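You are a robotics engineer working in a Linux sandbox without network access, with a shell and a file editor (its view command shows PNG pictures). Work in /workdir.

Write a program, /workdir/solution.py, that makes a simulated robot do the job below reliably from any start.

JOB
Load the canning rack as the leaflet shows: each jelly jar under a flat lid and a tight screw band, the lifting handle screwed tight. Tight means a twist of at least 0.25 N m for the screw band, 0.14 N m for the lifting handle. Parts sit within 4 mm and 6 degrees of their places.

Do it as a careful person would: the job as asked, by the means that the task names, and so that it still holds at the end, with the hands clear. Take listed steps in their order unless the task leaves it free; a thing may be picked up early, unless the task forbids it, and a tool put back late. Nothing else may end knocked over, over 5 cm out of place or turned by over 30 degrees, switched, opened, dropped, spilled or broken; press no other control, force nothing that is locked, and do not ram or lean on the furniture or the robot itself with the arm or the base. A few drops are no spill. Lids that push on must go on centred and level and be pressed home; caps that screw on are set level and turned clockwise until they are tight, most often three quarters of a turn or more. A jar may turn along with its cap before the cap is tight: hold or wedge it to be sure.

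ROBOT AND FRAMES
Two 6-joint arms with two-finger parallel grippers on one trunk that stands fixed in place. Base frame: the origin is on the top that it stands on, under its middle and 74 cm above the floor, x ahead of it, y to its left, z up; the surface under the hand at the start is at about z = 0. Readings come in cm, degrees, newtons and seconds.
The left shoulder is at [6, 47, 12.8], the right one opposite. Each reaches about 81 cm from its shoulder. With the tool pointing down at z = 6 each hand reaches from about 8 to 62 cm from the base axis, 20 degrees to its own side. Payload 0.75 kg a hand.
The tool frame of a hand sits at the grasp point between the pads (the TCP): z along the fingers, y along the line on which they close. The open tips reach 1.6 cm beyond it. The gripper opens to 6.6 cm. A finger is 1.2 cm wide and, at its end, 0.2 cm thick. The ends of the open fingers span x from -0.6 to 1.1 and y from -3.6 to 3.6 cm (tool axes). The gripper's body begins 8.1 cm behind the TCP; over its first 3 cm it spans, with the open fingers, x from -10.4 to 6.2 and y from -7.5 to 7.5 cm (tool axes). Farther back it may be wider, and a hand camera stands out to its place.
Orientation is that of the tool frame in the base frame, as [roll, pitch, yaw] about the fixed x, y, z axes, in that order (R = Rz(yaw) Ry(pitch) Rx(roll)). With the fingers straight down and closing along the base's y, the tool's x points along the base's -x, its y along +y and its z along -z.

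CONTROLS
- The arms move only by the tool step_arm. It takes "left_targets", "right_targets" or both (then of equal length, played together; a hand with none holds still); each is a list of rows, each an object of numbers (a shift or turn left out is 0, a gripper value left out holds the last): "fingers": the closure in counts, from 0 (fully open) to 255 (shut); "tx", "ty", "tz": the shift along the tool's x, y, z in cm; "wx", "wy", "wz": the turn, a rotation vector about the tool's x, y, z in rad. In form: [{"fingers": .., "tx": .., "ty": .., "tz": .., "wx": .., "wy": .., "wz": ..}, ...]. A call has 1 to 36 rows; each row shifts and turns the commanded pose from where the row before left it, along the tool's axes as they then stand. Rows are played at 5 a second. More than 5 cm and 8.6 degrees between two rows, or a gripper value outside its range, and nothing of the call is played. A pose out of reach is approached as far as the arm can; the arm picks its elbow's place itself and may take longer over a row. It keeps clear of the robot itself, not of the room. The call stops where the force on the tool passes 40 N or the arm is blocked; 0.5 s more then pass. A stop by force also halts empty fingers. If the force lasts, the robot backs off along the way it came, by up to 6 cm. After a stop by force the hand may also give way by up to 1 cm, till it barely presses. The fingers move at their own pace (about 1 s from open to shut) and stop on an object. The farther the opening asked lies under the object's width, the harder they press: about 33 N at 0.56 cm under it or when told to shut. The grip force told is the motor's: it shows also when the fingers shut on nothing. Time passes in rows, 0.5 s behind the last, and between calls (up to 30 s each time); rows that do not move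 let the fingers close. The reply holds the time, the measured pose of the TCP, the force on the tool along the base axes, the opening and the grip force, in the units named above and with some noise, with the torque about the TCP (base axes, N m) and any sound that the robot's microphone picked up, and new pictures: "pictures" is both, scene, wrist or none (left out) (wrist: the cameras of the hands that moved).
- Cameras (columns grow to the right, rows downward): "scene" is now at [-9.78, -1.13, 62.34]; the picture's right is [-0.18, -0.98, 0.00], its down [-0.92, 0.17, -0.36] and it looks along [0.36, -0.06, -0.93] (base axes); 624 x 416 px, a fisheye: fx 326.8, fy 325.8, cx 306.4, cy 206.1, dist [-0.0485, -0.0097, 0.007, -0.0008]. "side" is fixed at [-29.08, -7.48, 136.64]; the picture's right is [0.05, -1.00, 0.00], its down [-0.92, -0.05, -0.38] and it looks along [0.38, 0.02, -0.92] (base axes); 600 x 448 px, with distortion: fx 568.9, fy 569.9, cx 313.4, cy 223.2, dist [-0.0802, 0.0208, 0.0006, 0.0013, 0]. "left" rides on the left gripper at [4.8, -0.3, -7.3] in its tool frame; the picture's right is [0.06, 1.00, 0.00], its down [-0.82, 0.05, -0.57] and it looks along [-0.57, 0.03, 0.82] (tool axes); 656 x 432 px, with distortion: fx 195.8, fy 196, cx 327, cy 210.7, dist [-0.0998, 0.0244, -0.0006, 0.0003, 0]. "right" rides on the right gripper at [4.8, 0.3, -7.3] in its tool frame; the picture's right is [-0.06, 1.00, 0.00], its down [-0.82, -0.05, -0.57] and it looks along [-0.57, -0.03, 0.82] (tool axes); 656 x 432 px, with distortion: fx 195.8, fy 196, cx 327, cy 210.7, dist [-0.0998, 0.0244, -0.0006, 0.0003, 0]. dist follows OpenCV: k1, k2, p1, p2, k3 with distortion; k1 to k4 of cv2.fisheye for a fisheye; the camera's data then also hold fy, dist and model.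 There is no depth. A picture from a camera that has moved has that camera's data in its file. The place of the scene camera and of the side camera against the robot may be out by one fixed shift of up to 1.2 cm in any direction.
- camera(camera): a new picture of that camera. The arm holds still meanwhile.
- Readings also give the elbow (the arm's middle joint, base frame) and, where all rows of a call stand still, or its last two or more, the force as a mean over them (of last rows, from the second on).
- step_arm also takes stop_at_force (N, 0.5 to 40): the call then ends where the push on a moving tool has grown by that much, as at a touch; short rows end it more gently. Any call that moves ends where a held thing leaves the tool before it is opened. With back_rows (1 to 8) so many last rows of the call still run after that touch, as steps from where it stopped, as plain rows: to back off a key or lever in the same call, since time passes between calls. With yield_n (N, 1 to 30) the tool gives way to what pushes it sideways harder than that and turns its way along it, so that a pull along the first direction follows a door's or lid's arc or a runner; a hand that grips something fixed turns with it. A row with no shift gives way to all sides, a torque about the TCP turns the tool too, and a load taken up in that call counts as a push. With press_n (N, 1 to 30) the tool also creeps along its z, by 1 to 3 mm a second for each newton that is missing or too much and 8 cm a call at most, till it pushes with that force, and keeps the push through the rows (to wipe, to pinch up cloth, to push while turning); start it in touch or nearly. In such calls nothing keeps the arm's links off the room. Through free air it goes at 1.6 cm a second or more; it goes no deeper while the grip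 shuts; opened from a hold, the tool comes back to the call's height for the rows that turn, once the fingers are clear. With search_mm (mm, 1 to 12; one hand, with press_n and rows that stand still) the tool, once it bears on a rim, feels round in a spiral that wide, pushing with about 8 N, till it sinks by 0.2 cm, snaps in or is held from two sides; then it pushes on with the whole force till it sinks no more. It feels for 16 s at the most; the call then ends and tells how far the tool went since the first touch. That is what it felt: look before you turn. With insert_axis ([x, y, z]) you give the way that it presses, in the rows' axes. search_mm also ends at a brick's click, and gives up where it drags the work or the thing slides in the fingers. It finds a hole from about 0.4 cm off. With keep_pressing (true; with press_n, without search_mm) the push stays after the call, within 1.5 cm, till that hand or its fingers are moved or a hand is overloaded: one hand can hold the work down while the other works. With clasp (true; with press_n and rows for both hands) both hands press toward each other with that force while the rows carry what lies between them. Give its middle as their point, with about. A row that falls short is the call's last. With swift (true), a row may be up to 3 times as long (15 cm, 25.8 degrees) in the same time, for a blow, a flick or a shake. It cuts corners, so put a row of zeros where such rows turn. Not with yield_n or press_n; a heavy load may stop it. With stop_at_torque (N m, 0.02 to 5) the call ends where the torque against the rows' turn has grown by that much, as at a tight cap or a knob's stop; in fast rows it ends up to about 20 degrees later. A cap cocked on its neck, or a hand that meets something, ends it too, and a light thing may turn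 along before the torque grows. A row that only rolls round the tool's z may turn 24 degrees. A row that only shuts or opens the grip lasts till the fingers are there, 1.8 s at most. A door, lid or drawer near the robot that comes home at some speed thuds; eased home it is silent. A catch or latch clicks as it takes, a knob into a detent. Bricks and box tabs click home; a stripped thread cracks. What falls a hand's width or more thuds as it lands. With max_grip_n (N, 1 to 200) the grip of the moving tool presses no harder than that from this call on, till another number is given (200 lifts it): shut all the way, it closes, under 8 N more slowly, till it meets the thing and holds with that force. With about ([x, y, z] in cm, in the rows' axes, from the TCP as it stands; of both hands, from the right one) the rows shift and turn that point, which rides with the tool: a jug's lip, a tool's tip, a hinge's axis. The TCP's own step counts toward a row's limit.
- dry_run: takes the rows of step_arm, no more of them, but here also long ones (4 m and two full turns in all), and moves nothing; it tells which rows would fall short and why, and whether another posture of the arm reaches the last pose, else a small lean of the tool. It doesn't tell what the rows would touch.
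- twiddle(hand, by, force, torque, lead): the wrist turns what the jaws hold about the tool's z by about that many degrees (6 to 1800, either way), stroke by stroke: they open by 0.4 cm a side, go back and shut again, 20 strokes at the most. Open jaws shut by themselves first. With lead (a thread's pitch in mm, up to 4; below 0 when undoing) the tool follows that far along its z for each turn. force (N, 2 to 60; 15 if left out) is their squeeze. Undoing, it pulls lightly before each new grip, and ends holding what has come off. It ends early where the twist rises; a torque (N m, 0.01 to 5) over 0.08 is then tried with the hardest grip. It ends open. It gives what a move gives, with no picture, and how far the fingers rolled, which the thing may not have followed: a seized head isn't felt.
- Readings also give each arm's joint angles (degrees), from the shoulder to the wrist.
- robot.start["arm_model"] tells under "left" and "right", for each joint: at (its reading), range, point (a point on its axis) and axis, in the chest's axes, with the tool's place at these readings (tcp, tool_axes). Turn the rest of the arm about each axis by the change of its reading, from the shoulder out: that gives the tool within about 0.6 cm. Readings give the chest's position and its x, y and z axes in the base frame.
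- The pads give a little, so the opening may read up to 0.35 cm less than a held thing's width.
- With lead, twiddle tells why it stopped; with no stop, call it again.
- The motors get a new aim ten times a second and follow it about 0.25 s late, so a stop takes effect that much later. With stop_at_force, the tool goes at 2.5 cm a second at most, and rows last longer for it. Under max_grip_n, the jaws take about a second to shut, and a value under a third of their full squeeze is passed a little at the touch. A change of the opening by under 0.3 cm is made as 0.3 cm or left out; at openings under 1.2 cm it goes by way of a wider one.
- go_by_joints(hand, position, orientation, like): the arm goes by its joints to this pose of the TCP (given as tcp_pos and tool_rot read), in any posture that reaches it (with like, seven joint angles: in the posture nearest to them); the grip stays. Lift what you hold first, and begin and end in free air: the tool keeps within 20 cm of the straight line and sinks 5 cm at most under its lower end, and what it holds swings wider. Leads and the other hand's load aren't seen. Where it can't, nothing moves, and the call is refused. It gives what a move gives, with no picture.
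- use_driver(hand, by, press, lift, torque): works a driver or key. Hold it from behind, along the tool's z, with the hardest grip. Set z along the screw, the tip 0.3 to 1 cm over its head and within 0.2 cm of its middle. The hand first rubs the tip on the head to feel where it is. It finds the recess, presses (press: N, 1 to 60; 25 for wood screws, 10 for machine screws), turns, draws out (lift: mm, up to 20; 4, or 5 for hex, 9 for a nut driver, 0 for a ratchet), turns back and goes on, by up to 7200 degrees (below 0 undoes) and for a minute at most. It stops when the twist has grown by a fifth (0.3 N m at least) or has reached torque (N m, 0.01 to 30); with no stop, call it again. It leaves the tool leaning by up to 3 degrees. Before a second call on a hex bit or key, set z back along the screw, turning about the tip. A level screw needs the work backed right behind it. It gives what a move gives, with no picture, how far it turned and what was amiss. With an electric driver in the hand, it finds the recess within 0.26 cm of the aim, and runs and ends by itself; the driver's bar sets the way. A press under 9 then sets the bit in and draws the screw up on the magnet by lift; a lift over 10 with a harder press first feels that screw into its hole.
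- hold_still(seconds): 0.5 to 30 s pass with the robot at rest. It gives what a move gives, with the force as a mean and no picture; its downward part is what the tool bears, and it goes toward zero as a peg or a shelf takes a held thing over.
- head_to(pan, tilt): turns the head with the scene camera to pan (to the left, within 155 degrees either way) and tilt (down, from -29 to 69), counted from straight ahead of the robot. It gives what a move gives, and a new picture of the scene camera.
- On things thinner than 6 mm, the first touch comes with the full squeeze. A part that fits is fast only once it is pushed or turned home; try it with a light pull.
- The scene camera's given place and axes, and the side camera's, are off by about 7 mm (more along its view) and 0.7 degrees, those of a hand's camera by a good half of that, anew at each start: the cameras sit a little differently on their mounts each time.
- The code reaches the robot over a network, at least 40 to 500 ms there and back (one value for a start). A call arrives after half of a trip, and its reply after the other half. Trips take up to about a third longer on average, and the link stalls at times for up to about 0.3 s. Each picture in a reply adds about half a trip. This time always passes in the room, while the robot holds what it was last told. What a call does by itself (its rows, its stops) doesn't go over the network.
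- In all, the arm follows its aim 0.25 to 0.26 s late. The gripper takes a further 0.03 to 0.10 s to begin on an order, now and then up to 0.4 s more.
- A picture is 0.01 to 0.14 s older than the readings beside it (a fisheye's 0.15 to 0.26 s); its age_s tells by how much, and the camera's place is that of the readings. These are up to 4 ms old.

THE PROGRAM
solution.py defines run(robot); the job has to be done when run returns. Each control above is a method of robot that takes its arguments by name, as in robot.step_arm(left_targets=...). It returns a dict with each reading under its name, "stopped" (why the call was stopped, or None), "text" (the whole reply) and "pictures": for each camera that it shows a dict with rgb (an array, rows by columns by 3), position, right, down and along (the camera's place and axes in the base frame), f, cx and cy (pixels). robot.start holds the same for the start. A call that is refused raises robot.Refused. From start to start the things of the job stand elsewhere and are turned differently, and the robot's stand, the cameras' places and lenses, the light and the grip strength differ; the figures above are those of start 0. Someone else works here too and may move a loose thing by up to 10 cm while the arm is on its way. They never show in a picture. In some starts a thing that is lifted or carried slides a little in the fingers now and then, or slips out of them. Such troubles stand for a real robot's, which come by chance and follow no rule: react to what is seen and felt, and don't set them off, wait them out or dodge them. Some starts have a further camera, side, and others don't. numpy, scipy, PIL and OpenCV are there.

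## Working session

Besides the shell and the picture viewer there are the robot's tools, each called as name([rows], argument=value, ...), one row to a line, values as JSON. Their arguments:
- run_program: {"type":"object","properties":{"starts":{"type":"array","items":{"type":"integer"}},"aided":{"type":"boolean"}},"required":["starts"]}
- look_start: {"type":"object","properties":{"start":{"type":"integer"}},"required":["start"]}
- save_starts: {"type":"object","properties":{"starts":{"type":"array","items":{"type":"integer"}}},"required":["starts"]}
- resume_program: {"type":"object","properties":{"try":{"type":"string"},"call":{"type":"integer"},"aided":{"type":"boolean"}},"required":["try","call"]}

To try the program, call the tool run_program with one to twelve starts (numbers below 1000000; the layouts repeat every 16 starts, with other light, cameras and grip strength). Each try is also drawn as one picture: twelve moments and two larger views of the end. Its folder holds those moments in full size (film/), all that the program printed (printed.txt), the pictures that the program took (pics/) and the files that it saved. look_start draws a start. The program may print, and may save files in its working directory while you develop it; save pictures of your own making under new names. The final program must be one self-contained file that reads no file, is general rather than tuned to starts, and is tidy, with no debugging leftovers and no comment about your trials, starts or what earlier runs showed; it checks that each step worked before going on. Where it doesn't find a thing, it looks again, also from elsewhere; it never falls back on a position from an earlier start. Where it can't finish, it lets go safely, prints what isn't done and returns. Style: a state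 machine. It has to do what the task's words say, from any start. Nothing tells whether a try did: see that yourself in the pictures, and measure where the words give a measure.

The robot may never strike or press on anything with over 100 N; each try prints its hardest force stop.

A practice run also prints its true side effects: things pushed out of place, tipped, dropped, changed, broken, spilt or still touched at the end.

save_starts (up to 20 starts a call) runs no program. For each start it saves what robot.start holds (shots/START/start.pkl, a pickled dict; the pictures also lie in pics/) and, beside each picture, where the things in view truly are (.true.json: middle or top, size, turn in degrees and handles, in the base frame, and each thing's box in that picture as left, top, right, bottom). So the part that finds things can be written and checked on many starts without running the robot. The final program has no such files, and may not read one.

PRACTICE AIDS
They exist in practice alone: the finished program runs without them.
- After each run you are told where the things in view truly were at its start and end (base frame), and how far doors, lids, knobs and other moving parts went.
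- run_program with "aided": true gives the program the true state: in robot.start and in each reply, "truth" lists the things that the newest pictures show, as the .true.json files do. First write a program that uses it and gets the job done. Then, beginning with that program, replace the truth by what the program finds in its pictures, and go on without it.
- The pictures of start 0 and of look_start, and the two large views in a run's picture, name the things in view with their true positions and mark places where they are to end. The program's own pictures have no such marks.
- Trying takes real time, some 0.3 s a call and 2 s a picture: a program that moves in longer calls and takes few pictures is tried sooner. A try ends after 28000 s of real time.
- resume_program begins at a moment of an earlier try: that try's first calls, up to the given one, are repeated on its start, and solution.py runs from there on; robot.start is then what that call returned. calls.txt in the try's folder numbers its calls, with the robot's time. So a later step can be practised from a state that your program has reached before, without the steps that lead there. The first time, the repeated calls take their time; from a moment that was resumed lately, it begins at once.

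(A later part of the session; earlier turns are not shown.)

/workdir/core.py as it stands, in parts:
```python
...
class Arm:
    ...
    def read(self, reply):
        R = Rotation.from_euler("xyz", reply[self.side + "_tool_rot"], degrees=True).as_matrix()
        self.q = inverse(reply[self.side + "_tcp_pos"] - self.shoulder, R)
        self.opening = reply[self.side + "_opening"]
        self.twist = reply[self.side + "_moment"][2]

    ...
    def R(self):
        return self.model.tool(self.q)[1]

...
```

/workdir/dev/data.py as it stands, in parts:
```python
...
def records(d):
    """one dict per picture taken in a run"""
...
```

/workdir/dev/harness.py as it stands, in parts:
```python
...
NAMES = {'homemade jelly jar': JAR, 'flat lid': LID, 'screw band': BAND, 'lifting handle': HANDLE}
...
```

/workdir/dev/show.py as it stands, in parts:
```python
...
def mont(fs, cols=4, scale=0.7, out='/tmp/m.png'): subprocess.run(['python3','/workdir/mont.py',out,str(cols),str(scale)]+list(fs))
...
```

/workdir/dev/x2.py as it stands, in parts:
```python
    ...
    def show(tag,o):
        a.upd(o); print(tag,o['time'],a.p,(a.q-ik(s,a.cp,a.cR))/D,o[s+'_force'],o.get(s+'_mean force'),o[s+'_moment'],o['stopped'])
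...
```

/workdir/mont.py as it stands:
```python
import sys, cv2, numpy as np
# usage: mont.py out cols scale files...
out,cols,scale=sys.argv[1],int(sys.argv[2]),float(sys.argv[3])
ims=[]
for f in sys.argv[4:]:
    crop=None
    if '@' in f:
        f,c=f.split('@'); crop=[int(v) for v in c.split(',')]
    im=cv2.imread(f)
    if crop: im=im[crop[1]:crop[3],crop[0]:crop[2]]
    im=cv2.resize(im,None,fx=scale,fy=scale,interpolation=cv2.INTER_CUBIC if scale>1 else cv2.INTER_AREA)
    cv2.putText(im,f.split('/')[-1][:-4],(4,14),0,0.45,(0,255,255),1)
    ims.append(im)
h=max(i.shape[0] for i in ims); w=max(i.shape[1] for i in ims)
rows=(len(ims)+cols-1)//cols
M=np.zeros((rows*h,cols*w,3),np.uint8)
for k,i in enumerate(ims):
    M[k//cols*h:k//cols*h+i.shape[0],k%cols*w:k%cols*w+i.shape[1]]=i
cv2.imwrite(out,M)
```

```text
    342    survey handle [18.26 29.45  1.5 ] 0.71 err [-1.47  0.51  0.  ] tilt 90.0/90.0 BIG
342 t=570 give_up right lid 3
      ! 343 None {'stops so far': '5, the hardest at 50 N'}
      ! 344 None {'stops so far': '5, the hardest at 50 N'}
      ! 345 None {'stops so far': '5, the hardest at 50 N'}
      ! 346 None {'stops so far': '5, the hardest at 50 N'}
      ! 347 None {'stops so far': '5, the hardest at 50 N'}
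      ! 348 None {'stops so far': '5, the hardest at 50 N'}
      ! 349 None {'stops so far': '5, the hardest at 50 N'}
      ! 350 None {'stops so far': '5, the hardest at 50 N'}
      ! 351 None {'stops so far': '5, the hardest at 50 N'}
      ! 352 None {'stops so far': '5, the hardest at 50 N'}
      ! 353 stopped in row 2 (right hand): the force on the tool passed its limit at 47 N (the readings are from after the stop); the commanded pose is now the measured one {'stops so far': '6, the hardest at 50 N', 'stopped in row 2 (right hand)': 'the force on the tool passed its limit at 47 N (the readings are from after the stop); the commanded pose is now the measured one'}
give_up: the right hand was stopped: stopped in row 2 (right hand): the force on the tool passed its limit at 47 N (the readings are from after the stop); the commanded pose is now the measured one
      ! 354 None {'stops so far': '6, the hardest at 50 N'}
      ! 355 None {'stops so far': '6, the hardest at 50 N'}
      ! 356 None {'stops so far': '6, the hardest at 50 N'}
      ! 357 None {'stops so far': '6, the hardest at 50 N'}
      ! 358 None {'stops so far': '6, the hardest at 50 N'}
Not done: lids: 4 not in place, 0 not tight.
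Not done: bands: 4 not in place, 4 not tight.
Not done: handles: 1 not in place, 1 not tight.
END calls 358 time 594.1 troubles 7

start 101: the program ran to its end; ended at 1686 s after 1007 calls; force stops 0; side effects: none; picture: runs/020_start101/film.png
truly, at the start (base frame, cm): canning rack middle [26.2, 10.5, 1.7], turned 95.0 degrees; homemade jelly jar middle [-1.4, 22.3, 3.3], turned 111.0 degrees; flat lid middle [26.0, -7.1, 1.7], turned -90.0 degrees; homemade jelly jar middle [13.9, 29.5, 3.3], turned 13.0 degrees; flat lid middle [25.9, -15.1, 1.7], turned -90.0 degrees; homemade jelly jar middle [19.4, 46.4, 3.3], turned -68.0 degrees; flat lid middle [25.8, -23.1, 1.7], turned -90.0 degrees; homemade jelly jar middle [29.2, 30.1, 3.3], turned -105.0 degrees; flat lid middle [25.8, -31.1, 1.7], turned -90.0 degrees; screw band middle [7.6, -9.5, 0.7], turned 103.0 degrees; screw band middle [45.8, -14.7, 0.7], turned -177.0 degrees; screw band middle [7.7, -31.8, 0.7], turned -153.0 degrees; screw band middle [17.1, -34.4, 0.7], turned -86.0 degrees; lifting handle middle [26.6, 50.7, 1.5], turned 71.0 degrees; leaflet middle [53.3, 13.2, 13.3], turned -81.0 degrees; lid board middle [25.9, -19.1, 0.7], turned -90.0 degrees
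truly, at the end (base frame, cm): canning rack middle [26.5, 10.3, 1.7], turned 95.0 degrees; homemade jelly jar middle [30.7, 15.2, 4.0], turned -32.0 degrees; flat lid middle [30.7, 15.2, 7.3], turned -122.0 degrees; homemade jelly jar middle [31.6, 6.2, 4.0], turned 47.0 degrees; flat lid middle [22.4, 5.4, 7.3], turned 30.0 degrees; homemade jelly jar middle [21.5, 14.4, 4.0], turned -17.0 degrees; flat lid middle [31.6, 6.3, 7.3], turned -175.0 degrees; homemade jelly jar middle [22.4, 5.4, 4.0], turned -32.0 degrees; flat lid middle [21.5, 14.3, 7.3], turned -82.0 degrees; screw band middle [30.7, 15.2, 7.0], turned -148.0 degrees; screw band middle [22.4, 5.4, 7.0], turned 2.0 degrees; screw band middle [21.5, 14.4, 7.0], turned -134.0 degrees; screw band middle [31.6, 6.2, 7.0], turned -89.0 degrees; lifting handle middle [26.5, 10.3, 7.7], turned -108.0 degrees; lid board middle [25.9, -19.1, 0.7], turned -90.0 degrees; leaflet middle [53.3, 13.2, 13.3], turned -81.0 degrees
3 calls 0
    975 grip left 2.88 32.9 moved [-0.03 -0.01  0.  ] M [ 0.23 -0.04  0.04]
    976 screw q6 -87 off [ 0.09 -0.07] z 12.92 f 5.0 F [ 2.4 -5.7 17.1] twist 0.12 open 2.88
    977 screw q6 -73 off [ 0.09 -0.08] z 12.92 f 5.0 F [ 0.3  0.3 11.9] twist 0.06 open 2.88
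    978 screw q6 -59 off [ 0.09 -0.08] z 12.91 f 5.0 F [ 0.   0.5 10.9] twist 0.04 open 2.88
    979 screw q6 -45 off [ 0.09 -0.08] z 12.91 f 5.0 F [-1.2  1.2  9.9] twist 0.05 open 2.88
    980 screw q6 -31 off [ 0.09 -0.09] z 12.90 f 5.0 F [-1.5  1.1  9.4] twist 0.07 open 2.88
    981 screw q6 -17 off [ 0.08 -0.1 ] z 12.90 f 5.0 F [-1.3 -0.5 12.4] twist 0.04 open 2.88
    982 screw q6 -3 off [ 0.08 -0.1 ] z 12.89 f 5.0 F [-3.8  3.6  8.2] twist 0.06 open 2.88
    983 screw q6 11 off [ 0.07 -0.11] z 12.88 f 5.0 F [ 1.2 -3.7 15.5] twist 0.13 open 2.88
    984 screw q6 26 off [ 0.07 -0.11] z 12.88 f 5.0 F [-2.3 -0.3 12.2] twist 0.08 open 2.88
    985 screw q6 39 off [ 0.06 -0.11] z 12.88 f 5.0 F [-2.3  1.8 12.6] twist 0.06 open 2.88
    986 screw q6 53 off [ 0.04 -0.1 ] z 12.90 f 5.0 F [ 1.7 -1.8 14. ] twist 0.1 open 2.88
    987 screw q6 67 off [ 0.04 -0.1 ] z 12.89 f 5.0 F [ 2.2 -5.7 17. ] twist 0.13 open 2.88
    988 screw q6 81 off [ 0.03 -0.1 ] z 12.89 f 5.0 F [ 0.7 -0.2 12. ] twist 0.09 open 2.88
    989 screw q6 95 off [ 0.03 -0.09] z 12.89 f 5.0 F [-1.8  2.3  9.4] twist 0.02 open 2.88
    990 screw q6 110 off [ 0.03 -0.09] z 12.88 f 5.0 F [-3.6  3.7  8. ] twist 0.05 open 2.88
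    991 screw q6 123 off [ 0.03 -0.08] z 12.88 f 5.0 F [ 1.2 -4.9 16.6] twist 0.11 open 2.88
    992 screw q6 137 off [ 0.04 -0.07] z 12.87 f 5.0 F [-1.6  1.4  9.7] twist 0.06 open 2.88
    993 screw q6 151 off [ 0.04 -0.06] z 12.87 f 5.0 F [-3.   3.8  9.5] twist 0.04 open 2.88
    994 screw q6 165 off [ 0.05 -0.06] z 12.87 f 5.0 F [-3.   4.1  9.1] twist 0.05 open 2.88
    995 screw q6 169 off [ 0.05 -0.05] z 12.86 f 5.0 F [-2.1  0.3 11.6] twist 0.13 open 2.88
    997 settle left [26.42 10.62 12.9 ] from [ 0.07 -0.08 -0.  ] to [ 0.07 -0.08 -0.  ] tilt 0.3 calls 0
    999 grip left 2.88 32.7 moved [-0.03 -0.    0.  ] M [-0.6  -0.29 -0.1 ]
    1000 screw q6 -88 off [ 0.11 -0.07] z 12.89 f 5.0 F [ 2.5 -4.  16.6] twist 0.31 open 2.88
1003 t=1675 inspect left handle 4
    1006 rack True [26.5 10.5] 5.9 [-0.   0.2]
    1006 measure handle [26.5  10.5   2.25] -> handle [26.47 10.48  2.01] 0.87 err [-0.03  0.18 -0.04] tilt 0.0/0.0
1006 t=1680 finish left handle 4
The rack is loaded.
END calls 1007 time 1686.3 troubles 3

start 102: the program ran to its end; ended at 1732 s after 1011 calls; force stops 0; side effects: none; picture: runs/020_start102/film.png
truly, at the start (base frame, cm): canning rack middle [31.4, 8.5, 1.7], turned 90.0 degrees; homemade jelly jar middle [10.3, 9.3, 3.3], turned -176.0 degrees; flat lid middle [30.9, -8.7, 1.7], turned -93.0 degrees; homemade jelly jar middle [16.6, 34.5, 3.3], turned 76.0 degrees; flat lid middle [30.5, -16.7, 1.7], turned -93.0 degrees; homemade jelly jar middle [22.4, 49.3, 3.3], turned -176.0 degrees; flat lid middle [30.1, -24.7, 1.7], turned -93.0 degrees; homemade jelly jar middle [34.7, 38.2, 3.3], turned 22.0 degrees; flat lid middle [29.7, -32.7, 1.7], turned -93.0 degrees; screw band middle [46.4, -14.5, 0.7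], turned -48.0 degrees; screw band middle [7.2, -16.6, 0.7], turned -3.0 degrees; screw band middle [10.5, -1.5, 0.7], turned -163.0 degrees; screw band middle [9.3, -28.9, 0.7], turned 116.0 degrees; lifting handle middle [21.4, 25.2, 1.5], turned -33.0 degrees; lid board middle [30.3, -20.7, 0.7], turned -93.0 degrees; leaflet middle [56.7, 14.5, 13.3], turned -88.0 degrees
truly, at the end (base frame, cm): canning rack middle [31.7, 8.5, 1.7], turned 89.0 degrees; homemade jelly jar middle [36.4, 13.0, 4.0], turned 140.0 degrees; flat lid middle [36.3, 3.9, 7.3], turned 48.0 degrees; homemade jelly jar middle [27.2, 13.2, 4.0], turned -160.0 degrees; flat lid middle [27.3, 13.1, 7.3], turned -84.0 degrees; homemade jelly jar middle [27.1, 4.1, 4.0], turned 52.0 degrees; flat lid middle [27.1, 4.1, 7.3], turned -52.0 degrees; homemade jelly jar middle [36.3, 4.0, 4.0], turned 156.0 degrees; flat lid middle [36.3, 13.0, 7.3], turned -105.0 degrees; screw band middle [36.3, 4.0, 7.0], turned 164.0 degrees; screw band middle [27.2, 13.2, 7.0], turned 28.0 degrees; screw band middle [27.1, 4.1, 7.0], turned 162.0 degrees; screw band middle [36.4, 13.0, 7.0], turned 56.0 degrees; lifting handle middle [31.7, 8.5, 7.7], turned -106.0 degrees; lid board middle [30.3, -20.7, 0.7], turned -93.0 degrees; leaflet middle [56.7, 14.5, 13.3], turned -88.0 degrees
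 M [-0.31 -0.22 -0.01]
    978 screw q6 -87 off [0.01 0.11] z 12.77 f 5.0 F [-2.3  1.8 12.1] twist 0.08 open 2.89
    979 screw q6 -73 off [0.02 0.1 ] z 12.76 f 5.0 F [-3.3  4.   9.9] twist 0.07 open 2.89
    980 screw q6 -59 off [0.02 0.1 ] z 12.76 f 5.0 F [-4.4  6.1  9.9] twist 0.09 open 2.89
    981 screw q6 -45 off [0.02 0.09] z 12.75 f 5.0 F [-4.2  6.9  9.8] twist 0.08 open 2.89
    982 screw q6 -31 off [0.02 0.09] z 12.75 f 5.0 F [-2.4  2.8 13.6] twist 0.08 open 2.89
    983 screw q6 -17 off [0.02 0.08] z 12.74 f 5.0 F [-3.1  3.3 13.7] twist 0.06 open 2.89
    984 screw q6 -3 off [0.02 0.08] z 12.74 f 5.0 F [-2.7  4.3 12.5] twist 0.09 open 2.89
    985 screw q6 11 off [0.02 0.07] z 12.73 f 5.0 F [-4.1  4.5 11.5] twist 0.11 open 2.89
    986 screw q6 25 off [0.02 0.07] z 12.73 f 5.0 F [-4.5  5.6 10.7] twist 0.09 open 2.89
    987 screw q6 40 off [0.01 0.07] z 12.72 f 5.0 F [-2.9  4.2 11.1] twist 0.06 open 2.89
    988 screw q6 53 off [0.01 0.07] z 12.71 f 5.0 F [-5.6  7.  10.4] twist 0.07 open 2.89
    989 screw q6 67 off [0.01 0.07] z 12.71 f 5.0 F [-3.   4.  10.3] twist 0.09 open 2.89
    990 screw q6 81 off [0.02 0.07] z 12.71 f 5.0 F [-3.8  4.6  9.5] twist 0.03 open 2.89
    991 screw q6 96 off [0.02 0.07] z 12.71 f 5.0 F [-4.9  5.2  9.7] twist 0.07 open 2.89
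    992 screw q6 109 off [0.02 0.07] z 12.71 f 5.0 F [-6.3  8.5  8.8] twist 0.04 open 2.89
    993 screw q6 123 off [0.02 0.07] z 12.71 f 5.0 F [-5.3  6.3 10.9] twist 0.04 open 2.89
    994 screw q6 137 off [0.03 0.08] z 12.71 f 5.0 F [-5.7  7.3 10.2] twist 0.08 open 2.89
    995 screw q6 152 off [0.03 0.08] z 12.70 f 5.0 F [-4.   4.3 10.4] twist 0.09 open 2.89
    996 screw q6 166 off [0.03 0.08] z 12.69 f 5.0 F [-5.2  6.7  9.5] twist 0.08 open 2.89
    997 screw q6 169 off [0.03 0.08] z 12.69 f 5.0 F [ 0.3 -2.4 15.6] twist 0.08 open 2.89
    1001 settle left [30.97  8.47 12.9 ] from [ 0.11  0.15 -0.17] to [ 0.11  0.01 -0.04] tilt 0.5 calls 2
    1003 grip left 2.89 33.3 moved [-0.04  0.05 -0.01] M [-0.25 -0.16 -0.07]
    1004 screw q6 -87 off [0.19 0.08] z 12.76 f 5.0 F [ 2.1 -4.  15. ] twist 0.25 open 2.89
    1005 screw q6 -80 off [0.19 0.06] z 12.74 f 10.0 F [ 3.3 -5.2 24. ] twist 0.29 open 2.89
1008 t=1721 inspect left handle 4
    1010 rack True [31.07  8.5 ] -0.9 [-0.63 -0.  ]
    1010 measure handle [31.07  8.5   2.25] -> handle [31.04  8.49  2.12] 0.85 err [-0.66 -0.01  0.07] tilt 0.0/0.0 BIG
1010 t=1725 finish left handle 4
The rack is loaded.
END calls 1011 time 1731.8 troubles 2

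start 103: the program ran to its end; ended at 545 s after 319 calls; force stops 0; side effects: none; picture: runs/020_start103/film.png
truly, at the start (base frame, cm): canning rack middle [28.8, 0.0, 1.7], turned -90.0 degrees; homemade jelly jar middle [23.5, 18.5, 3.3], turned 86.0 degrees; flat lid middle [30.6, -19.2, 1.7], turned -89.0 degrees; homemade jelly jar middle [29.0, 42.3, 3.3], turned -153.0 degrees; flat lid middle [30.8, -27.2, 1.7], turned -89.0 degrees; homemade jelly jar middle [39.4, 18.2, 3.3], turned -94.0 degrees; flat lid middle [30.9, -35.2, 1.7], turned -89.0 degrees; homemade jelly jar middle [51.4, 23.7, 3.3], turned -120.0 degrees; flat lid middle [31.0, -43.2, 1.7], turned -89.0 degrees; screw band middle [21.3, -17.6, 0.7], turned -85.0 degrees; screw band middle [19.2, -25.8, 0.7], turned 82.0 degrees; screw band middle [6.0, -28.0, 0.7], turned 103.0 degrees; screw band middle [4.6, -11.8, 0.7], turned 123.0 degrees; lifting handle middle [30.5, 26.0, 1.5], turned 164.0 degrees; lid board middle [30.8, -31.2, 0.7], turned -89.0 degrees; leaflet middle [58.8, -10.9, 13.3], turned -80.0 degrees
truly, at the end (base frame, cm): canning rack middle [28.8, 0.0, 1.7], turned -90.0 degrees; homemade jelly jar middle [33.5, 4.6, 4.0], turned -108.0 degrees; flat lid middle [33.4, -4.5, 7.3], turned -5.0 degrees; homemade jelly jar middle [33.4, -4.5, 4.0], turned 7.0 degrees; flat lid middle [24.3, -4.5, 7.3], turned 89.0 degrees; homemade jelly jar middle [24.3, -4.6, 4.0], turned 71.0 degrees; flat lid middle [24.3, 4.7, 7.3], turned 106.0 degrees; homemade jelly jar middle [24.3, 4.6, 4.0], turned -39.0 degrees; flat lid middle [34.8, -38.6, 0.5], turned -68.0 degrees; screw band middle [21.3, -17.6, 0.7], turned -85.0 degrees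; screw band middle [19.2, -25.8, 0.7], turned 82.0 degrees; screw band middle [6.0, -28.0, 0.7], turned 103.0 degrees; screw band middle [4.6, -11.8, 0.7], turned 123.0 degrees; lifting handle middle [30.5, 26.0, 1.5], turned 164.0 degrees; lid board middle [30.8, -31.2, 0.7], turned -89.0 degrees; leaflet middle [58.8, -10.9, 13.3], turned -80.0 degrees
3 t=501 survey right lid 0
    305    survey lid [ 34.25 -38.75   1.5 ] 0.79 err [-0.55 -0.15  1.23] tilt 0.0/10.0 BIG
    305    survey band [ 21.5  -18.25   0.  ] 0.86 err [ 0.2  -0.65  0.05] tilt 0.0/0.0 BIG
    305    survey band [ 19.25 -26.25   0.  ] 0.84 err [ 0.05 -0.45  0.05] tilt 0.0/0.0 BIG
    305    survey band [  4.75 -12.25   0.  ] 0.81 err [ 0.15 -0.45  0.05] tilt 0.0/0.0 BIG
    305    survey band [  6.  -28.5   0. ] 0.80 err [ 0.   -0.5   0.05] tilt 0.0/0.0 BIG
    305    survey handle [36.12 22.8   1.5 ] 0.71 err [ 0.54 -0.72  0.  ] tilt 90.0/90.0 BIG
305 t=507 fetch right lid 0
    307 spot [ 34.25 -38.75   1.5 ] -> lid [ 35.13 -39.1    0.  ] 1.00 err [ 0.33 -0.5  -0.28] tilt 0.0/10.0 BIG
307 t=512 look_closer right lid 0
look_closer: the lid cannot be gripped where it is
307 t=512 recover right lid 0
309 t=516 survey right lid 0
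    311    survey lid [ 34.25 -38.5    1.5 ] 0.81 err [-0.55  0.1   1.23] tilt 0.0/10.0 BIG
    311    survey band [ 21.5 -18.    0. ] 0.86 err [ 0.2  -0.4   0.05] tilt 0.0/0.0 BIG
    311    survey band [ 19.25 -26.25   0.  ] 0.84 err [ 0.05 -0.45  0.05] tilt 0.0/0.0 BIG
    311    survey band [  6.   -28.25   0.  ] 0.82 err [ 0.   -0.25  0.05] tilt 0.0/0.0
    311    survey band [  4.75 -12.     0.  ] 0.81 err [ 0.15 -0.2   0.05] tilt 0.0/0.0
    311    survey handle [36.54 23.78  1.5 ] 0.63 err [ 0.73 -0.29  0.  ] tilt 90.0/90.0 BIG
311 t=520 fetch right lid 0
    313 spot [ 34.25 -38.5    1.5 ] -> lid [ 35.09 -39.1    0.  ] 0.97 err [ 0.29 -0.5  -0.28] tilt 0.0/10.0 BIG
313 t=527 look_closer right lid 0
look_closer: the lid cannot be gripped where it is
313 t=527 recover right lid 0
315 t=530 survey right lid 0
    317    survey lid [ 34.75 -38.5    1.5 ] 0.81 err [-0.05  0.1   1.23] tilt 0.0/10.0 BIG
    317    survey band [ 21.75 -18.     0.  ] 0.86 err [ 0.45 -0.4   0.05] tilt 0.0/0.0 BIG
    317    survey band [ 19.75 -26.     0.  ] 0.84 err [ 0.55 -0.2   0.05] tilt 0.0/0.0 BIG
    317    survey band [  6.5  -28.25   0.  ] 0.84 err [ 0.5  -0.25  0.05] tilt 0.0/0.0 BIG
    317    survey band [  5. -12.   0.] 0.79 err [ 0.4  -0.2   0.05] tilt 0.0/0.0 BIG
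    317    survey handle [36.21 22.48  1.5 ] 0.93 err [ 0.72 -0.86  0.  ] tilt 90.0/90.0 BIG
317 t=536 fetch right lid 0
    319 spot [ 34.75 -38.5    1.5 ] -> lid [ 35.03 -39.21   0.  ] 0.95 err [ 0.23 -0.61 -0.28] tilt 0.0/10.0 BIG
319 t=545 look_closer right lid 0
look_closer: the lid cannot be gripped where it is
319 t=545 give_up right lid 0
STOP_AT

start 107: the program ran to its end; ended at 1727 s after 944 calls; force stops 0; side effects: none; picture: runs/020_start107/film.png
truly, at the start (base frame, cm): canning rack middle [28.4, -5.4, 1.7], turned -90.0 degrees; homemade jelly jar middle [38.4, 15.0, 3.3], turned -8.0 degrees; flat lid middle [30.8, -21.4, 1.7], turned -86.0 degrees; homemade jelly jar middle [9.1, 18.7, 3.3], turned 39.0 degrees; flat lid middle [31.3, -29.4, 1.7], turned -86.0 degrees; homemade jelly jar middle [22.1, 38.9, 3.3], turned 11.0 degrees; flat lid middle [31.9, -37.4, 1.7], turned -86.0 degrees; homemade jelly jar middle [26.8, 23.1, 3.3], turned 25.0 degrees; flat lid middle [32.4, -45.4, 1.7], turned -86.0 degrees; screw band middle [16.4, -22.8, 0.7], turned 154.0 degrees; screw band middle [22.9, -38.6, 0.7], turned 102.0 degrees; screw band middle [13.7, -34.6, 0.7], turned 5.0 degrees; screw band middle [41.6, -30.0, 0.7], turned 107.0 degrees; lifting handle middle [15.2, -2.8, 1.5], turned -78.0 degrees; lid board middle [31.6, -33.4, 0.7], turned -86.0 degrees; leaflet middle [60.9, 3.1, 13.3], turned -107.0 degrees
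truly, at the end (base frame, cm): canning rack middle [28.6, -5.3, 1.7], turned -90.0 degrees; homemade jelly jar middle [33.2, -0.5, 4.0], turned -85.0 degrees; flat lid middle [24.1, -9.8, 7.3], turned -10.0 degrees; homemade jelly jar middle [33.2, -9.9, 4.0], turned 109.0 degrees; flat lid middle [33.2, -0.5, 7.3], turned -63.0 degrees; homemade jelly jar middle [24.1, -9.9, 4.0], turned 10.0 degrees; flat lid middle [24.1, -0.6, 7.3], turned 67.0 degrees; homemade jelly jar middle [24.0, -0.6, 4.0], turned 120.0 degrees; flat lid middle [33.2, -9.8, 7.3], turned 62.0 degrees; screw band middle [33.2, -0.5, 7.0], turned 48.0 degrees; screw band middle [24.1, -9.9, 7.0], turned 150.0 degrees; screw band middle [24.0, -0.6, 7.0], turned 22.0 degrees; screw band middle [33.2, -9.9, 7.0], turned 139.0 degrees; lifting handle middle [28.6, -5.3, 7.7], turned -2.0 degrees; lid board middle [31.6, -33.4, 0.7], turned -86.0 degrees
 0.16 -0.01 -0.03]
    912 screw q6 -86 off [-0.01 -0.08] z 12.68 f 5.0 F [ 2.3  6.2 18.9] twist 0.01 open 2.9
    913 screw q6 -72 off [-0.01 -0.09] z 12.68 f 5.0 F [ 3.   6.3 19.9] twist 0.07 open 2.9
    914 screw q6 -58 off [-0.01 -0.09] z 12.67 f 5.0 F [ 1.3  5.4 18.7] twist 0.06 open 2.9
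    915 screw q6 -44 off [-0.   -0.09] z 12.66 f 5.0 F [-3.4 -4.5 13.2] twist 0.09 open 2.9
    916 screw q6 -31 off [-0.   -0.09] z 12.66 f 5.0 F [-1.3 -2.3 12.8] twist 0.05 open 2.9
    917 screw q6 -17 off [ 0.01 -0.09] z 12.66 f 5.0 F [-1.8 -4.  12.1] twist 0.06 open 2.9
    918 screw q6 -3 off [ 0.01 -0.09] z 12.65 f 5.0 F [-1.8 -2.9 13.4] twist 0.07 open 2.9
    919 screw q6 11 off [ 0.02 -0.09] z 12.65 f 5.0 F [-5.7 -9.   9.4] twist 0.04 open 2.9
    920 screw q6 25 off [ 0.02 -0.09] z 12.64 f 5.0 F [-1.4 -1.9 12.7] twist 0.04 open 2.9
    921 screw q6 39 off [ 0.02 -0.09] z 12.64 f 5.0 F [-3.7 -5.2 10.9] twist 0.08 open 2.9
    922 screw q6 54 off [ 0.03 -0.09] z 12.63 f 5.0 F [-1.5 -3.4 13.3] twist 0.09 open 2.9
    923 screw q6 68 off [ 0.03 -0.1 ] z 12.63 f 5.0 F [-1.6 -4.9 11.8] twist 0.07 open 2.9
    924 screw q6 82 off [ 0.03 -0.09] z 12.62 f 5.0 F [-1.3 -3.3 11.9] twist 0.08 open 2.9
    925 screw q6 96 off [ 0.03 -0.09] z 12.62 f 5.0 F [ 1.   0.2 16.8] twist 0.06 open 2.9
    926 screw q6 110 off [ 0.03 -0.09] z 12.61 f 5.0 F [-0.8 -3.6 13.4] twist 0.03 open 2.9
    927 screw q6 124 off [ 0.02 -0.09] z 12.61 f 5.0 F [-0.8 -1.  16.1] twist 0.01 open 2.9
    928 screw q6 138 off [ 0.02 -0.1 ] z 12.60 f 5.0 F [-2.  -2.  14.1] twist 0.07 open 2.9
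    929 screw q6 152 off [ 0.01 -0.09] z 12.60 f 5.0 F [-1.1 -3.2 13.4] twist 0.06 open 2.9
    930 screw q6 166 off [ 0.01 -0.09] z 12.59 f 5.0 F [ 2.   5.  17.5] twist 0.04 open 2.9
    931 screw q6 170 off [ 0.01 -0.09] z 12.59 f 5.0 F [ 2.4  1.7 15. ] twist 0.04 open 2.9
    934 settle right [28.66 -5.29 12.9 ] from [-0.03 -0.15 -0.27] to [ 0.02 -0.05 -0.19] tilt 0.2 calls 1
    936 grip right 2.9 25.0 moved [-0.01 -0.05  0.01] M [-0.19  0.03 -0.03]
    937 screw q6 -87 off [0.01 0.1 ] z 12.95 f 5.0 F [-3.1 -5.   5.9] twist 0.16 open 2.9
    938 screw q6 -73 off [0.02 0.1 ] z 12.91 f 5.0 F [-1.5 -5.1  7.4] twist 0.29 open 2.9
941 t=1716 inspect right handle 4
    943 rack True [28.67 -5.26] 0.0 [0.07 0.04]
    943 measure handle [28.67 -5.26  2.25] -> handle [28.69 -5.3   1.83] 0.89 err [ 0.09 -0.   -0.22] tilt 0.0/0.0
943 t=1720 finish right handle 4
The rack is loaded.
END calls 944 time 1727.3 troubles 1
```

```bash
cd /workdir
for s in 108 112 101 102 107 111 113 114 115 103; do echo "== $s"; grep -nE "^[a-z_]+: " runs/020_start$s/printed.txt | cut -c1-170 | head -9; done; cat /tmp/mc1.txt | grep -vE "^[0-9]+ L[0-9]+ OK" | wc -l; grep -c OK /tmp/mc1.txt; grep -c FAILED /tmp/mc1.txt
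```

```text
== 108
372:stand_handle: the left hand was stopped: stopped in row 23 (left hand): the held thing left the tool; the commanded pose is now the measured one
== 112
201:screw_band: the fingers did not get the band
230:screw_band: the fingers did not get the band
== 101
264:screw_band: the fingers did not get the band
276:fetch: the right hand was stopped: out of reach
287:fetch: the right hand was stopped: out of reach
== 102
209:screw_band: the fingers did not get the band
333:screw_band: the fingers did not get the band
== 107
202:screw_band: the fingers did not get the band
== 111
76:put_in_rack: the left hand was stopped: stopped in row 5 (left hand): the held thing left the tool; the commanded pose is now the measured one
91:search: the left hand was stopped: stopped in row 16 (left hand): the arm was blocked; the commanded pose is now the measured one
132:search: the left hand was stopped: stopped in row 18 (left hand): the force on the tool passed its limit at 40 N (the readings are from after the stop); the commanded
173:search: the left hand was stopped: stopped in row 18 (left hand): the force on the tool passed its limit at 40 N (the readings are from after the stop); the commanded
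214:search: the left hand was stopped: stopped in row 17 (left hand): the force on the tool passed its limit at 40 N (the readings are from after the stop); the commanded
255:search: the left hand was stopped: stopped in row 18 (left hand): the force on the tool passed its limit at 40 N (the readings are from after the stop); the commanded
296:search: the left hand was stopped: stopped in row 18 (left hand): the force on the tool passed its limit at 40 N (the readings are from after the stop); the commanded
337:search: the left hand was stopped: stopped in row 18 (left hand): the force on the tool passed its limit at 40 N (the readings are from after the stop); the commanded
== 113
91:put_in_rack: the jar has left the fingers
104:choose: no jar is to be seen
117:choose: no jar is to be seen
130:choose: no jar is to be seen
143:choose: no jar is to be seen
156:choose: no jar is to be seen
169:choose: no jar is to be seen
182:choose: no jar is to be seen
== 114
151:put_in_rack: the right hand was stopped: stopped in row 23 (right hand): the held thing left the tool; the commanded pose is now the measured one
163:search: the left hand was stopped: stopped in row 11 (left hand): the force on the tool passed its limit at 47 N (the readings are from after the stop); the commanded
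201:search: the left hand was stopped: stopped in row 11 (left hand): the force on the tool passed its limit at 40 N (the readings are from after the stop); the commanded
239:search: the left hand was stopped: stopped in row 10 (left hand): the force on the tool passed its limit at 43 N (the readings are from after the stop); the commanded
277:search: the left hand was stopped: stopped in row 11 (left hand): the force on the tool passed its limit at 40 N (the readings are from after the stop); the commanded
315:search: the left hand was stopped: stopped in row 11 (left hand): the force on the tool passed its limit at 40 N (the readings are from after the stop); the commanded
353:search: the left hand was stopped: stopped in row 10 (left hand): the force on the tool passed its limit at 48 N (the readings are from after the stop); the commanded
391:search: the left hand was stopped: stopped in row 10 (left hand): the force on the tool passed its limit at 40 N (the readings are from after the stop); the commanded
== 115
133:put_in_rack: the lid does not come down
157:put_in_rack: the lid does not come down
178:relay: the right hand was stopped: stopped in row 2 (right hand): the force on the tool passed its limit at 47 N (the readings are from after the stop); the commanded
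205:relay: the right hand was stopped: stopped in row 2 (right hand): the force on the tool passed its limit at 44 N (the readings are from after the stop); the commanded
227:relay: the right hand was stopped: stopped in row 2 (right hand): the force on the tool passed its limit at 40 N (the readings are from after the stop); the commanded
252:relay: the right hand was stopped: stopped in row 2 (right hand): the force on the tool passed its limit at 50 N (the readings are from after the stop); the commanded
283:relay: the right hand was stopped: stopped in row 2 (right hand): the force on the tool passed its limit at 49 N (the readings are from after the stop); the commanded
311:give_up: the right hand was stopped: stopped in row 2 (right hand): the force on the tool passed its limit at 47 N (the readings are from after the stop); the command
== 103
146:put_in_rack: the right hand was stopped: stopped in row 8 (right hand): the held thing left the tool; the commanded pose is now the measured one
174:look_closer: the lid cannot be gripped where it is
186:look_closer: the lid cannot be gripped where it is
198:look_closer: the lid cannot be gripped where it is
210:look_closer: the lid cannot be gripped where it is
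222:look_closer: the lid cannot be gripped where it is
234:look_closer: the lid cannot be gripped where it is
246:look_closer: the lid cannot be gripped where it is
221
91
5
```

```bash
cd /workdir && f(){ grep -v "survey \|stops so far'}$" runs/020_start$1/printed.txt | awk -v a=$2 -v b=$3 '{n=($1=="!")?$2:$1} n+0>=a && n+0<=b || ($1 ~ /:$/ && last) {print; last=1; next} {last=0}' | cut -c1-200; }; echo 111; f 111 95 135; echo; echo 113; f 113 185 225; echo; echo 114; f 114 265 310; echo; echo 115; f 115 170 260;  echo; echo 103; f 103 255 290
```

```text
111
    98 creep left -0.03 [38.31 22.17  5.3 ] miss [-0.02  0.01 -0.03] F [ 2.3 -0.9  5. ] calls 6
    99 grip left 5.51 29.0 moved [-0.03 -0.02 -0.02] M [0.02 0.53 0.02]
100 t=166 put_in_rack left jar 3
      ! 101 stopped in row 5 (left hand): the held thing left the tool; the commanded pose is now the measured one {'stopped in row 5 (left hand)': 'the held thing left the tool; the commanded pose is
put_in_rack: the left hand was stopped: stopped in row 5 (left hand): the held thing left the tool; the commanded pose is now the measured one
101 t=168 recover left jar 3
108 t=179 search left jar 3
      ! 131 stopped in row 16 (left hand): the arm was blocked; the commanded pose is now the measured one {'stops so far': 1, 'stopped in row 16 (left hand)': 'the arm was blocked; the commanded pose
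search: the left hand was stopped: stopped in row 16 (left hand): the arm was blocked; the commanded pose is now the measured one
131 t=224 recover left jar 3
      ! 132 None {'stops so far': 1}
      ! 133 None {'stops so far': 1}
      ! 134 None {'stops so far': 1}
      ! 135 None {'stops so far': 1}
135 t=231 search left jar 3

113
206 t=378 recover right jar 3
210 t=385 search right jar 3
choose: no jar is to be seen

114
    267 rack True [31.51 -8.46] -0.9 [-0.09 -0.06]
    267 measure lid [ 26.84 -12.98   7.1 ] -> lid [ 27.03 -12.96   7.1 ] 0.90 err [-0.07 -0.06  0.02] tilt 0.0/0.0
267 t=434 fetch right lid 0
    269 spot [ 29.9  -34.01   1.5 ] -> lid [ 29.94 -33.94   1.5 ] 0.99 err [-0.16 -0.04  0.03] tilt 0.0/0.0
    271 spot [ 29.94 -33.94   1.5 ] -> lid [ 29.91 -33.96   1.5 ] 1.00 err [-0.19 -0.06  0.03] tilt 0.0/0.0
    271 settle right [ 30.14 -33.83   4.46] from [-0.   -0.04  0.  ] to [-0.   -0.04  0.  ] tilt 0.4 calls 0
    274 creep left 0.02 [ 30.14 -33.83   3.15] miss [-0.04 -0.04  0.02] F [-0.1  0.7  6.1] calls 3
    275 grip right 4.83 9.9 moved [-0.09 -0.05 -0.15] M [-0.08  0.34 -0.03]
276 t=453 put_in_rack right lid 0
      ! 278 stopped in row 23 (right hand): the held thing left the tool; the commanded pose is now the measured one {'stopped in row 23 (right hand)': 'the held thing left the tool; the commanded pos
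put_in_rack: the right hand was stopped: stopped in row 23 (right hand): the held thing left the tool; the commanded pose is now the measured one
278 t=460 recover right lid 0
285 t=473 search right lid 0
      ! 308 stopped in row 11 (left hand): the force on the tool passed its limit at 47 N (the readings are from after the stop); the commanded pose is now the measured one {'stops so far': '1, the ha
search: the left hand was stopped: stopped in row 11 (left hand): the force on the tool passed its limit at 47 N (the readings are from after the stop); the commanded pose is now the measured one
308 t=514 recover left lid 0
      ! 309 None {'stops so far': '1, the hardest at 47 N'}
      ! 310 None {'stops so far': '1, the hardest at 47 N'}

115
    170 settle right [14.16  8.35  9.12] from [-0.26  0.13  0.  ] to [-0.03 -0.11 -0.47] tilt 0.6 calls 8
    175 creep left -0.01 [14.16  8.35  5.3 ] miss [-0.03  0.02 -0.01] F [-0.3 -0.4  4.1] calls 5
    176 grip right 5.46 32.7 moved [-0.   -0.01 -0.02] M [-0.02 -0.07 -0.02]
177 t=270 put_in_rack right jar 3
    180 rack True [30.73  1.98] 11.9 [0.13 0.08]
    180 held shift [0. 0. 0.] axis [ 0.  0. -1.] err [ 0.02  0.07 -0.01] tilt 0.8/1.0
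    182 held shift [0. 0. 0.] axis [ 0.  0. -1.] err [ 0.03  0.04 -0.  ] tilt 0.3/0.0
    183 settle right [35.98 -1.76  8.62] from [-0.04  0.02 -0.2 ] to [-0.04  0.02 -0.2 ] tilt 0.4 calls 0
    189 creep left 0.12 [35.98 -1.76  5.87] miss [0.04 0.02 0.12] F [ 7.4 13.  11.7] calls 6
192 t=293 inspect right jar 3
    194 rack True [30.7   1.99] 12.0 [0.   0.09]
    194 measure jar [36.16 -1.55  0.7 ] -> jar [36.15 -1.5   0.7 ] 0.98 err [-0.05  0.1   0.  ] tilt 0.0/0.0
194 t=295 fetch right lid 3
    196 spot [ 28.5 -24.5   1.5] -> lid [ 28.47 -23.33   1.5 ] 0.99 err [-0.03  0.17  0.03] tilt 0.0/0.0
    198 spot [ 28.47 -23.33   1.5 ] -> lid [ 28.52 -23.33   1.5 ] 1.00 err [0.02 0.17 0.03] tilt 0.0/0.0
    199 settle right [ 28.7  -23.14   4.29] from [-0.22 -0.1   0.  ] to [-0.08  0.04  0.13] tilt 0.3 calls 1
    202 creep left 0.01 [ 28.7  -23.14   3.15] miss [-0.02  0.    0.01] F [0.1 0.6 6.6] calls 3
    203 grip right 4.84 9.8 moved [ 0.09 -0.19 -0.14] M [-0.35  0.1   0.  ]
204 t=313 put_in_rack right lid 3
    207 rack True [30.72  1.99] 11.9 [0.02 0.09]
    207 held shift [0. 0. 0.] axis [ 0. -0. -1.] err [-0.06  0.03  0.05] tilt 0.6/1.0
    207 measure jar [36.15 -1.52  0.7 ] -> jar [36.16 -1.5   0.7 ] 0.99 err [-0.04  0.1   0.  ] tilt 0.0/0.0
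    214 settle right [36.01 -1.4   9.42] from [ 0.17 -0.11 -0.16] to [-0.02 -0.   -0.22] tilt 0.1 calls 5
    218 creep left 0.21 [36.01 -1.4   8.52] miss [-0.04 -0.05  0.21] F [5.5 6.3 9.3] calls 4
221 t=336 inspect right lid 3
    223 rack True [30.72  1.99] 11.9 [0.12 0.09]
    223 measure lid [36.17 -1.57  7.1 ] -> lid [35.98 -1.79  7.1 ] 0.90 err [ 0.08  0.11 -0.08] tilt 0.0/3.0
223 t=343 take_lid_off right lid 3
    225 settle right [36.13 -1.56  9.69] from [-0.06 -0.23  0.  ] to [-0.02  0.02  0.18] tilt 0.1 calls 1
    227 creep left 0.03 [36.13 -1.56  8.75] miss [0.02 0.12 0.03] F [0.4 0.4 4.8] calls 2
    228 grip right 4.9 9.7 moved [-0.03 -0.09 -0.54] M [ 0.08 -0.01  0.03]
229 t=354 put_in_rack right lid 3
    232 rack True [30.73  1.98] 11.8 [0.13 0.08]
    232 held shift [0. 0. 0.] axis [ 0.01  0.   -1.  ] err [-0.07 -0.03 -0.19] tilt 0.3/3.0
    232 measure jar [36.17 -1.52  0.7 ] -> jar [36.16 -1.54  0.7 ] 1.00 err [0.06 0.06 0.  ] tilt 0.0/0.0
    239 settle right [35.92 -1.38  9.04] from [-0.13  0.05  0.  ] to [ 0.05 -0.01 -0.09] tilt 0.3 calls 5
    243 creep left 0.62 [35.92 -1.38  8.14] miss [0.09 0.16 0.62] F [ -9.6 -17.4   2.4] calls 4
put_in_rack: the lid does not come down
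243 t=376 recover right lid 3
248 t=385 inspect right lid 3
    250 rack True [30.71  1.98] 11.9 [0.11 0.08]
    250 measure lid [36.16 -1.57  7.1 ] -> None
    253 rack True [30.67  1.99] 11.8 [0.07 0.09]
    253 measure lid [36.12 -1.57  7.1 ] -> None
    256 rack True [30.73  1.96] 11.9 [0.13 0.06]
    256 measure lid [36.18 -1.59  7.1 ] -> None
256 t=414 put_in_rack right lid 3
    258 rack True [30.71  1.98] 11.9 [0.11 0.08]
    258 held shift [0. 0. 0.] axis [ 0.01  0.   -1.  ] err [-0.   -0.   -0.15] tilt 0.5/3.0
    258 measure jar [36.14 -1.53  0.7 ] -> jar [36.12 -1.53  0.7 ] 0.99 err [0.02 0.07 0.  ] tilt 0.0/0.0

103
258 t=422 fetch right lid 3
    260 spot [ 31.   -19.75   1.5 ] -> lid [ 31.1  -19.72   1.5 ] 0.99 err [ 0.5  -0.52  0.03] tilt 0.0/0.0 BIG
    262 spot [ 31.1  -19.72   1.5 ] -> lid [ 31.11 -19.7    1.5 ] 0.98 err [ 0.51 -0.5   0.03] tilt 0.0/0.0 BIG
    262 settle right [ 31.29 -19.5    4.04] from [ 0.05 -0.08  0.  ] to [ 0.05 -0.08  0.  ] tilt 0.4 calls 0
    264 creep left -0.10 [ 31.29 -19.5    3.15] miss [ 0.02 -0.01 -0.1 ] F [1.3 2.1 4.9] calls 2
    265 grip right 4.83 9.6 moved [-0.07 -0.07 -0.19] M [-0.33  0.19  0.06]
266 t=435 put_in_rack right lid 3
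    269 rack True [29.46 -0.47] -0.6 [ 0.66 -0.47]
    269 held shift [0. 0. 0.] axis [ 0.  0. -1.] err [ 0.49 -0.56  0.08] tilt 0.5/1.0 BIG
    269 measure jar [33.89 -5.14  0.7 ] -> jar [33.92 -5.14  0.7 ] 1.00 err [ 0.52 -0.54  0.  ] tilt 0.0/0.0 BIG
    271 settle right [33.8  -5.    9.26] from [ 0.04  0.04 -0.11] to [ 0.04  0.04 -0.11] tilt 0.3 calls 0
    275 creep left 0.30 [33.8  -5.    8.36] miss [0.05 0.08 0.3 ] F [ 0.7 -0.4 12. ] calls 4
278 t=455 inspect right lid 3
    281 rack True [29.48 -0.43] -0.5 [ 0.68 -0.43]
    281 measure lid [34.04 -5.08  7.1 ] -> lid [34.03 -5.06  7.1 ] 0.83 err [ 0.63 -0.56  0.02] tilt 0.0/0.0 BIG
281 t=459 fetch right lid 0
    283 spot [ 34.25 -38.5    1.5 ] -> lid [ 35.21 -39.17   0.  ] 1.00 err [ 0.41 -0.57 -0.28] tilt 0.0/10.0 BIG
283 t=466 look_closer right lid 0
look_closer: the lid cannot be gripped where it is
283 t=466 recover right lid 0
287 t=472 fetch right lid 0
    289 spot [ 34.25 -38.75   1.5 ] -> lid [ 35.17 -39.2    0.  ] 1.00 err [ 0.37 -0.6  -0.28] tilt 0.0/10.0 BIG
289 t=476 look_closer right lid 0
look_closer: the lid cannot be gripped where it is
289 t=476 recover right lid 0
```

```bash
cd /workdir && cat > dev/after.py <<'EOF'
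# pictures taken right after call n of a run:  after.py run:n:count ...
exec(open('/workdir/dev/show.py').read())
fs=[]
for a in sys.argv[1:]:
    d,n,c=a.split(':'); R=[r for r in records('/workdir/runs/'+d) if r['n']>=int(n)][:int(c)]
    fs+=[r['file'] for r in R]; print(a,[(r['n'],r['tag']) for r in R])
    for t in R[-1]['truth'] or []:
        if t['name'] in NAMES and 4<t['tilt'] and t['name']!='lifting handle': print('   ',t['name'],t['centre'],t['yaw'],t['tilt'])
mont(fs,3,0.9)
EOF
python3 dev/after.py 020_start111:101:1 020_start113:198:3 020_start114:278:1 020_start103:283:1; grep -v "survey \|stops so far'}$" runs/020_start113/printed.txt | sed -n 80,95p | cut -c1-200;  grep -v "survey \|stops so far'}$" runs/020_start103/printed.txt | grep -B8 -A3 "left the tool" | cut -c1-160; grep -v "survey \|stops so far'}$" runs/020_start108/printed.txt | grep -B5 -A8 "left the tool" | cut -c1-160
```

```text
020_start111:101:1 [(108, 'scene')]
    homemade jelly jar [33.8, 18.4, 2.7] -56.0 92
020_start113:198:3 [(198, 'scan'), (200, 'scan'), (202, 'scan')]
    homemade jelly jar [40.4, 5.2, 4.7] -173.0 54
020_start114:278:1 [(285, 'scene')]
    flat lid [29.9, -18.3, 0.9] 143.0 164
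020_start103:283:1 [(283, 'spot_again')]
    flat lid [34.8, -38.6, 0.5] -68.0 10
438 t=843 search right jar 3
choose: no jar is to be seen
491 t=951 recover right jar 3
495 t=957 search right jar 3
choose: no jar is to be seen
548 t=1065 recover right jar 3
STOP_AT
    238 measure lid [24.93  4.15  7.1 ] -> lid [24.97  4.21  7.1 ] 0.81 err [ 0.67 -0.49  0.02] tilt 0.0/0.0 BIG
239 t=396 fetch right lid 3
    241 spot [ 31.25 -43.71   1.5 ] -> lid [ 31.26 -43.72   1.5 ] 0.98 err [ 0.26 -0.52  0.03] tilt 0.0/0.0 BIG
    243 spot [ 31.26 -43.72   1.5 ] -> lid [ 31.25 -43.71   1.5 ] 0.99 err [ 0.25 -0.51  0.03] tilt 0.0/0.0 BIG
    245 settle right [ 31.51 -43.68   4.17] from [-0.02  0.24  0.  ] to [-0.01  0.04 -0.04] tilt 0.3 calls 2
    247 creep left 0.11 [ 31.51 -43.68   3.15] miss [0.03 0.08 0.11] F [0.5 0.7 5.5] calls 2
    248 grip right 4.83 9.5 moved [ 0.03 -0.01 -0.13] M [ 0.08 -0.34 -0.06]
249 t=409 put_in_rack right lid 3
      ! 251 stopped in row 8 (right hand): the held thing left the tool; the commanded pose is now the measured one {'stopped in row 8 (right hand)': 'the held 
put_in_rack: the right hand was stopped: stopped in row 8 (right hand): the held thing left the tool; the commanded pose is now the measured one
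251 t=413 recover right lid 3
258 t=422 fetch right lid 3
    260 spot [ 31.   -19.75   1.5 ] -> lid [ 31.1  -19.72   1.5 ] 0.99 err [ 0.5  -0.52  0.03] tilt 0.0/0.0 BIG
    714 spot [30.34 18.16  1.5 ] -> handle [30.24 18.16  1.5 ] 0.87 err [-0.03  0.06  0.  ] tilt 90.0/90.0
    717 settle left [22.61 21.92  5.39] from [0.46 0.2  0.12] to [-0.06 -0.02  0.03] tilt 0.2 calls 2
    724 creep left 0.01 [23.66 21.4   2.16] miss [-0.03 -0.02  0.  ] F [-1.  -0.6  4.2] calls 7
    725 grip left 0.9 22.1 moved [0.09 0.04 0.  ] M [ 0.24 -0.01  0.  ]
726 t=1406 stand_handle left handle 4
      ! 728 stopped in row 23 (left hand): the held thing left the tool; the commanded pose is now the measured one {'stopped in row 23 (left hand)': 'the held 
stand_handle: the left hand was stopped: stopped in row 23 (left hand): the held thing left the tool; the commanded pose is now the measured one
728 t=1414 recover left handle 4
735 t=1431 fetch_rod left handle 4
    737 spot [ 6.05 14.09  1.5 ] -> handle [ 6.6 14.   1.5] 0.82 err [-0.13 -0.03  0.  ] tilt 90.0/90.0
    739 spot [ 6.6 14.   1.5] -> handle [ 6.54 14.09  1.5 ] 0.83 err [-0.19  0.05  0.  ] tilt 90.0/90.0
    742 settle left [-1.91 14.79  5.31] from [ 0.14 -0.04  0.05] to [-0.06 -0.01 -0.06] tilt 0.3 calls 2
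    748 creep left 0.06 [-0.76 14.69  2.16] miss [-0.04 -0.06  0.05] F [-2.5 -1.8  4.3] calls 6
    749 grip left 0.92 21.9 moved [ 0.02 -0.03 -0.07] M [-0.04  0.02  0.04]
750 t=1458 stand_handle left handle 4
```

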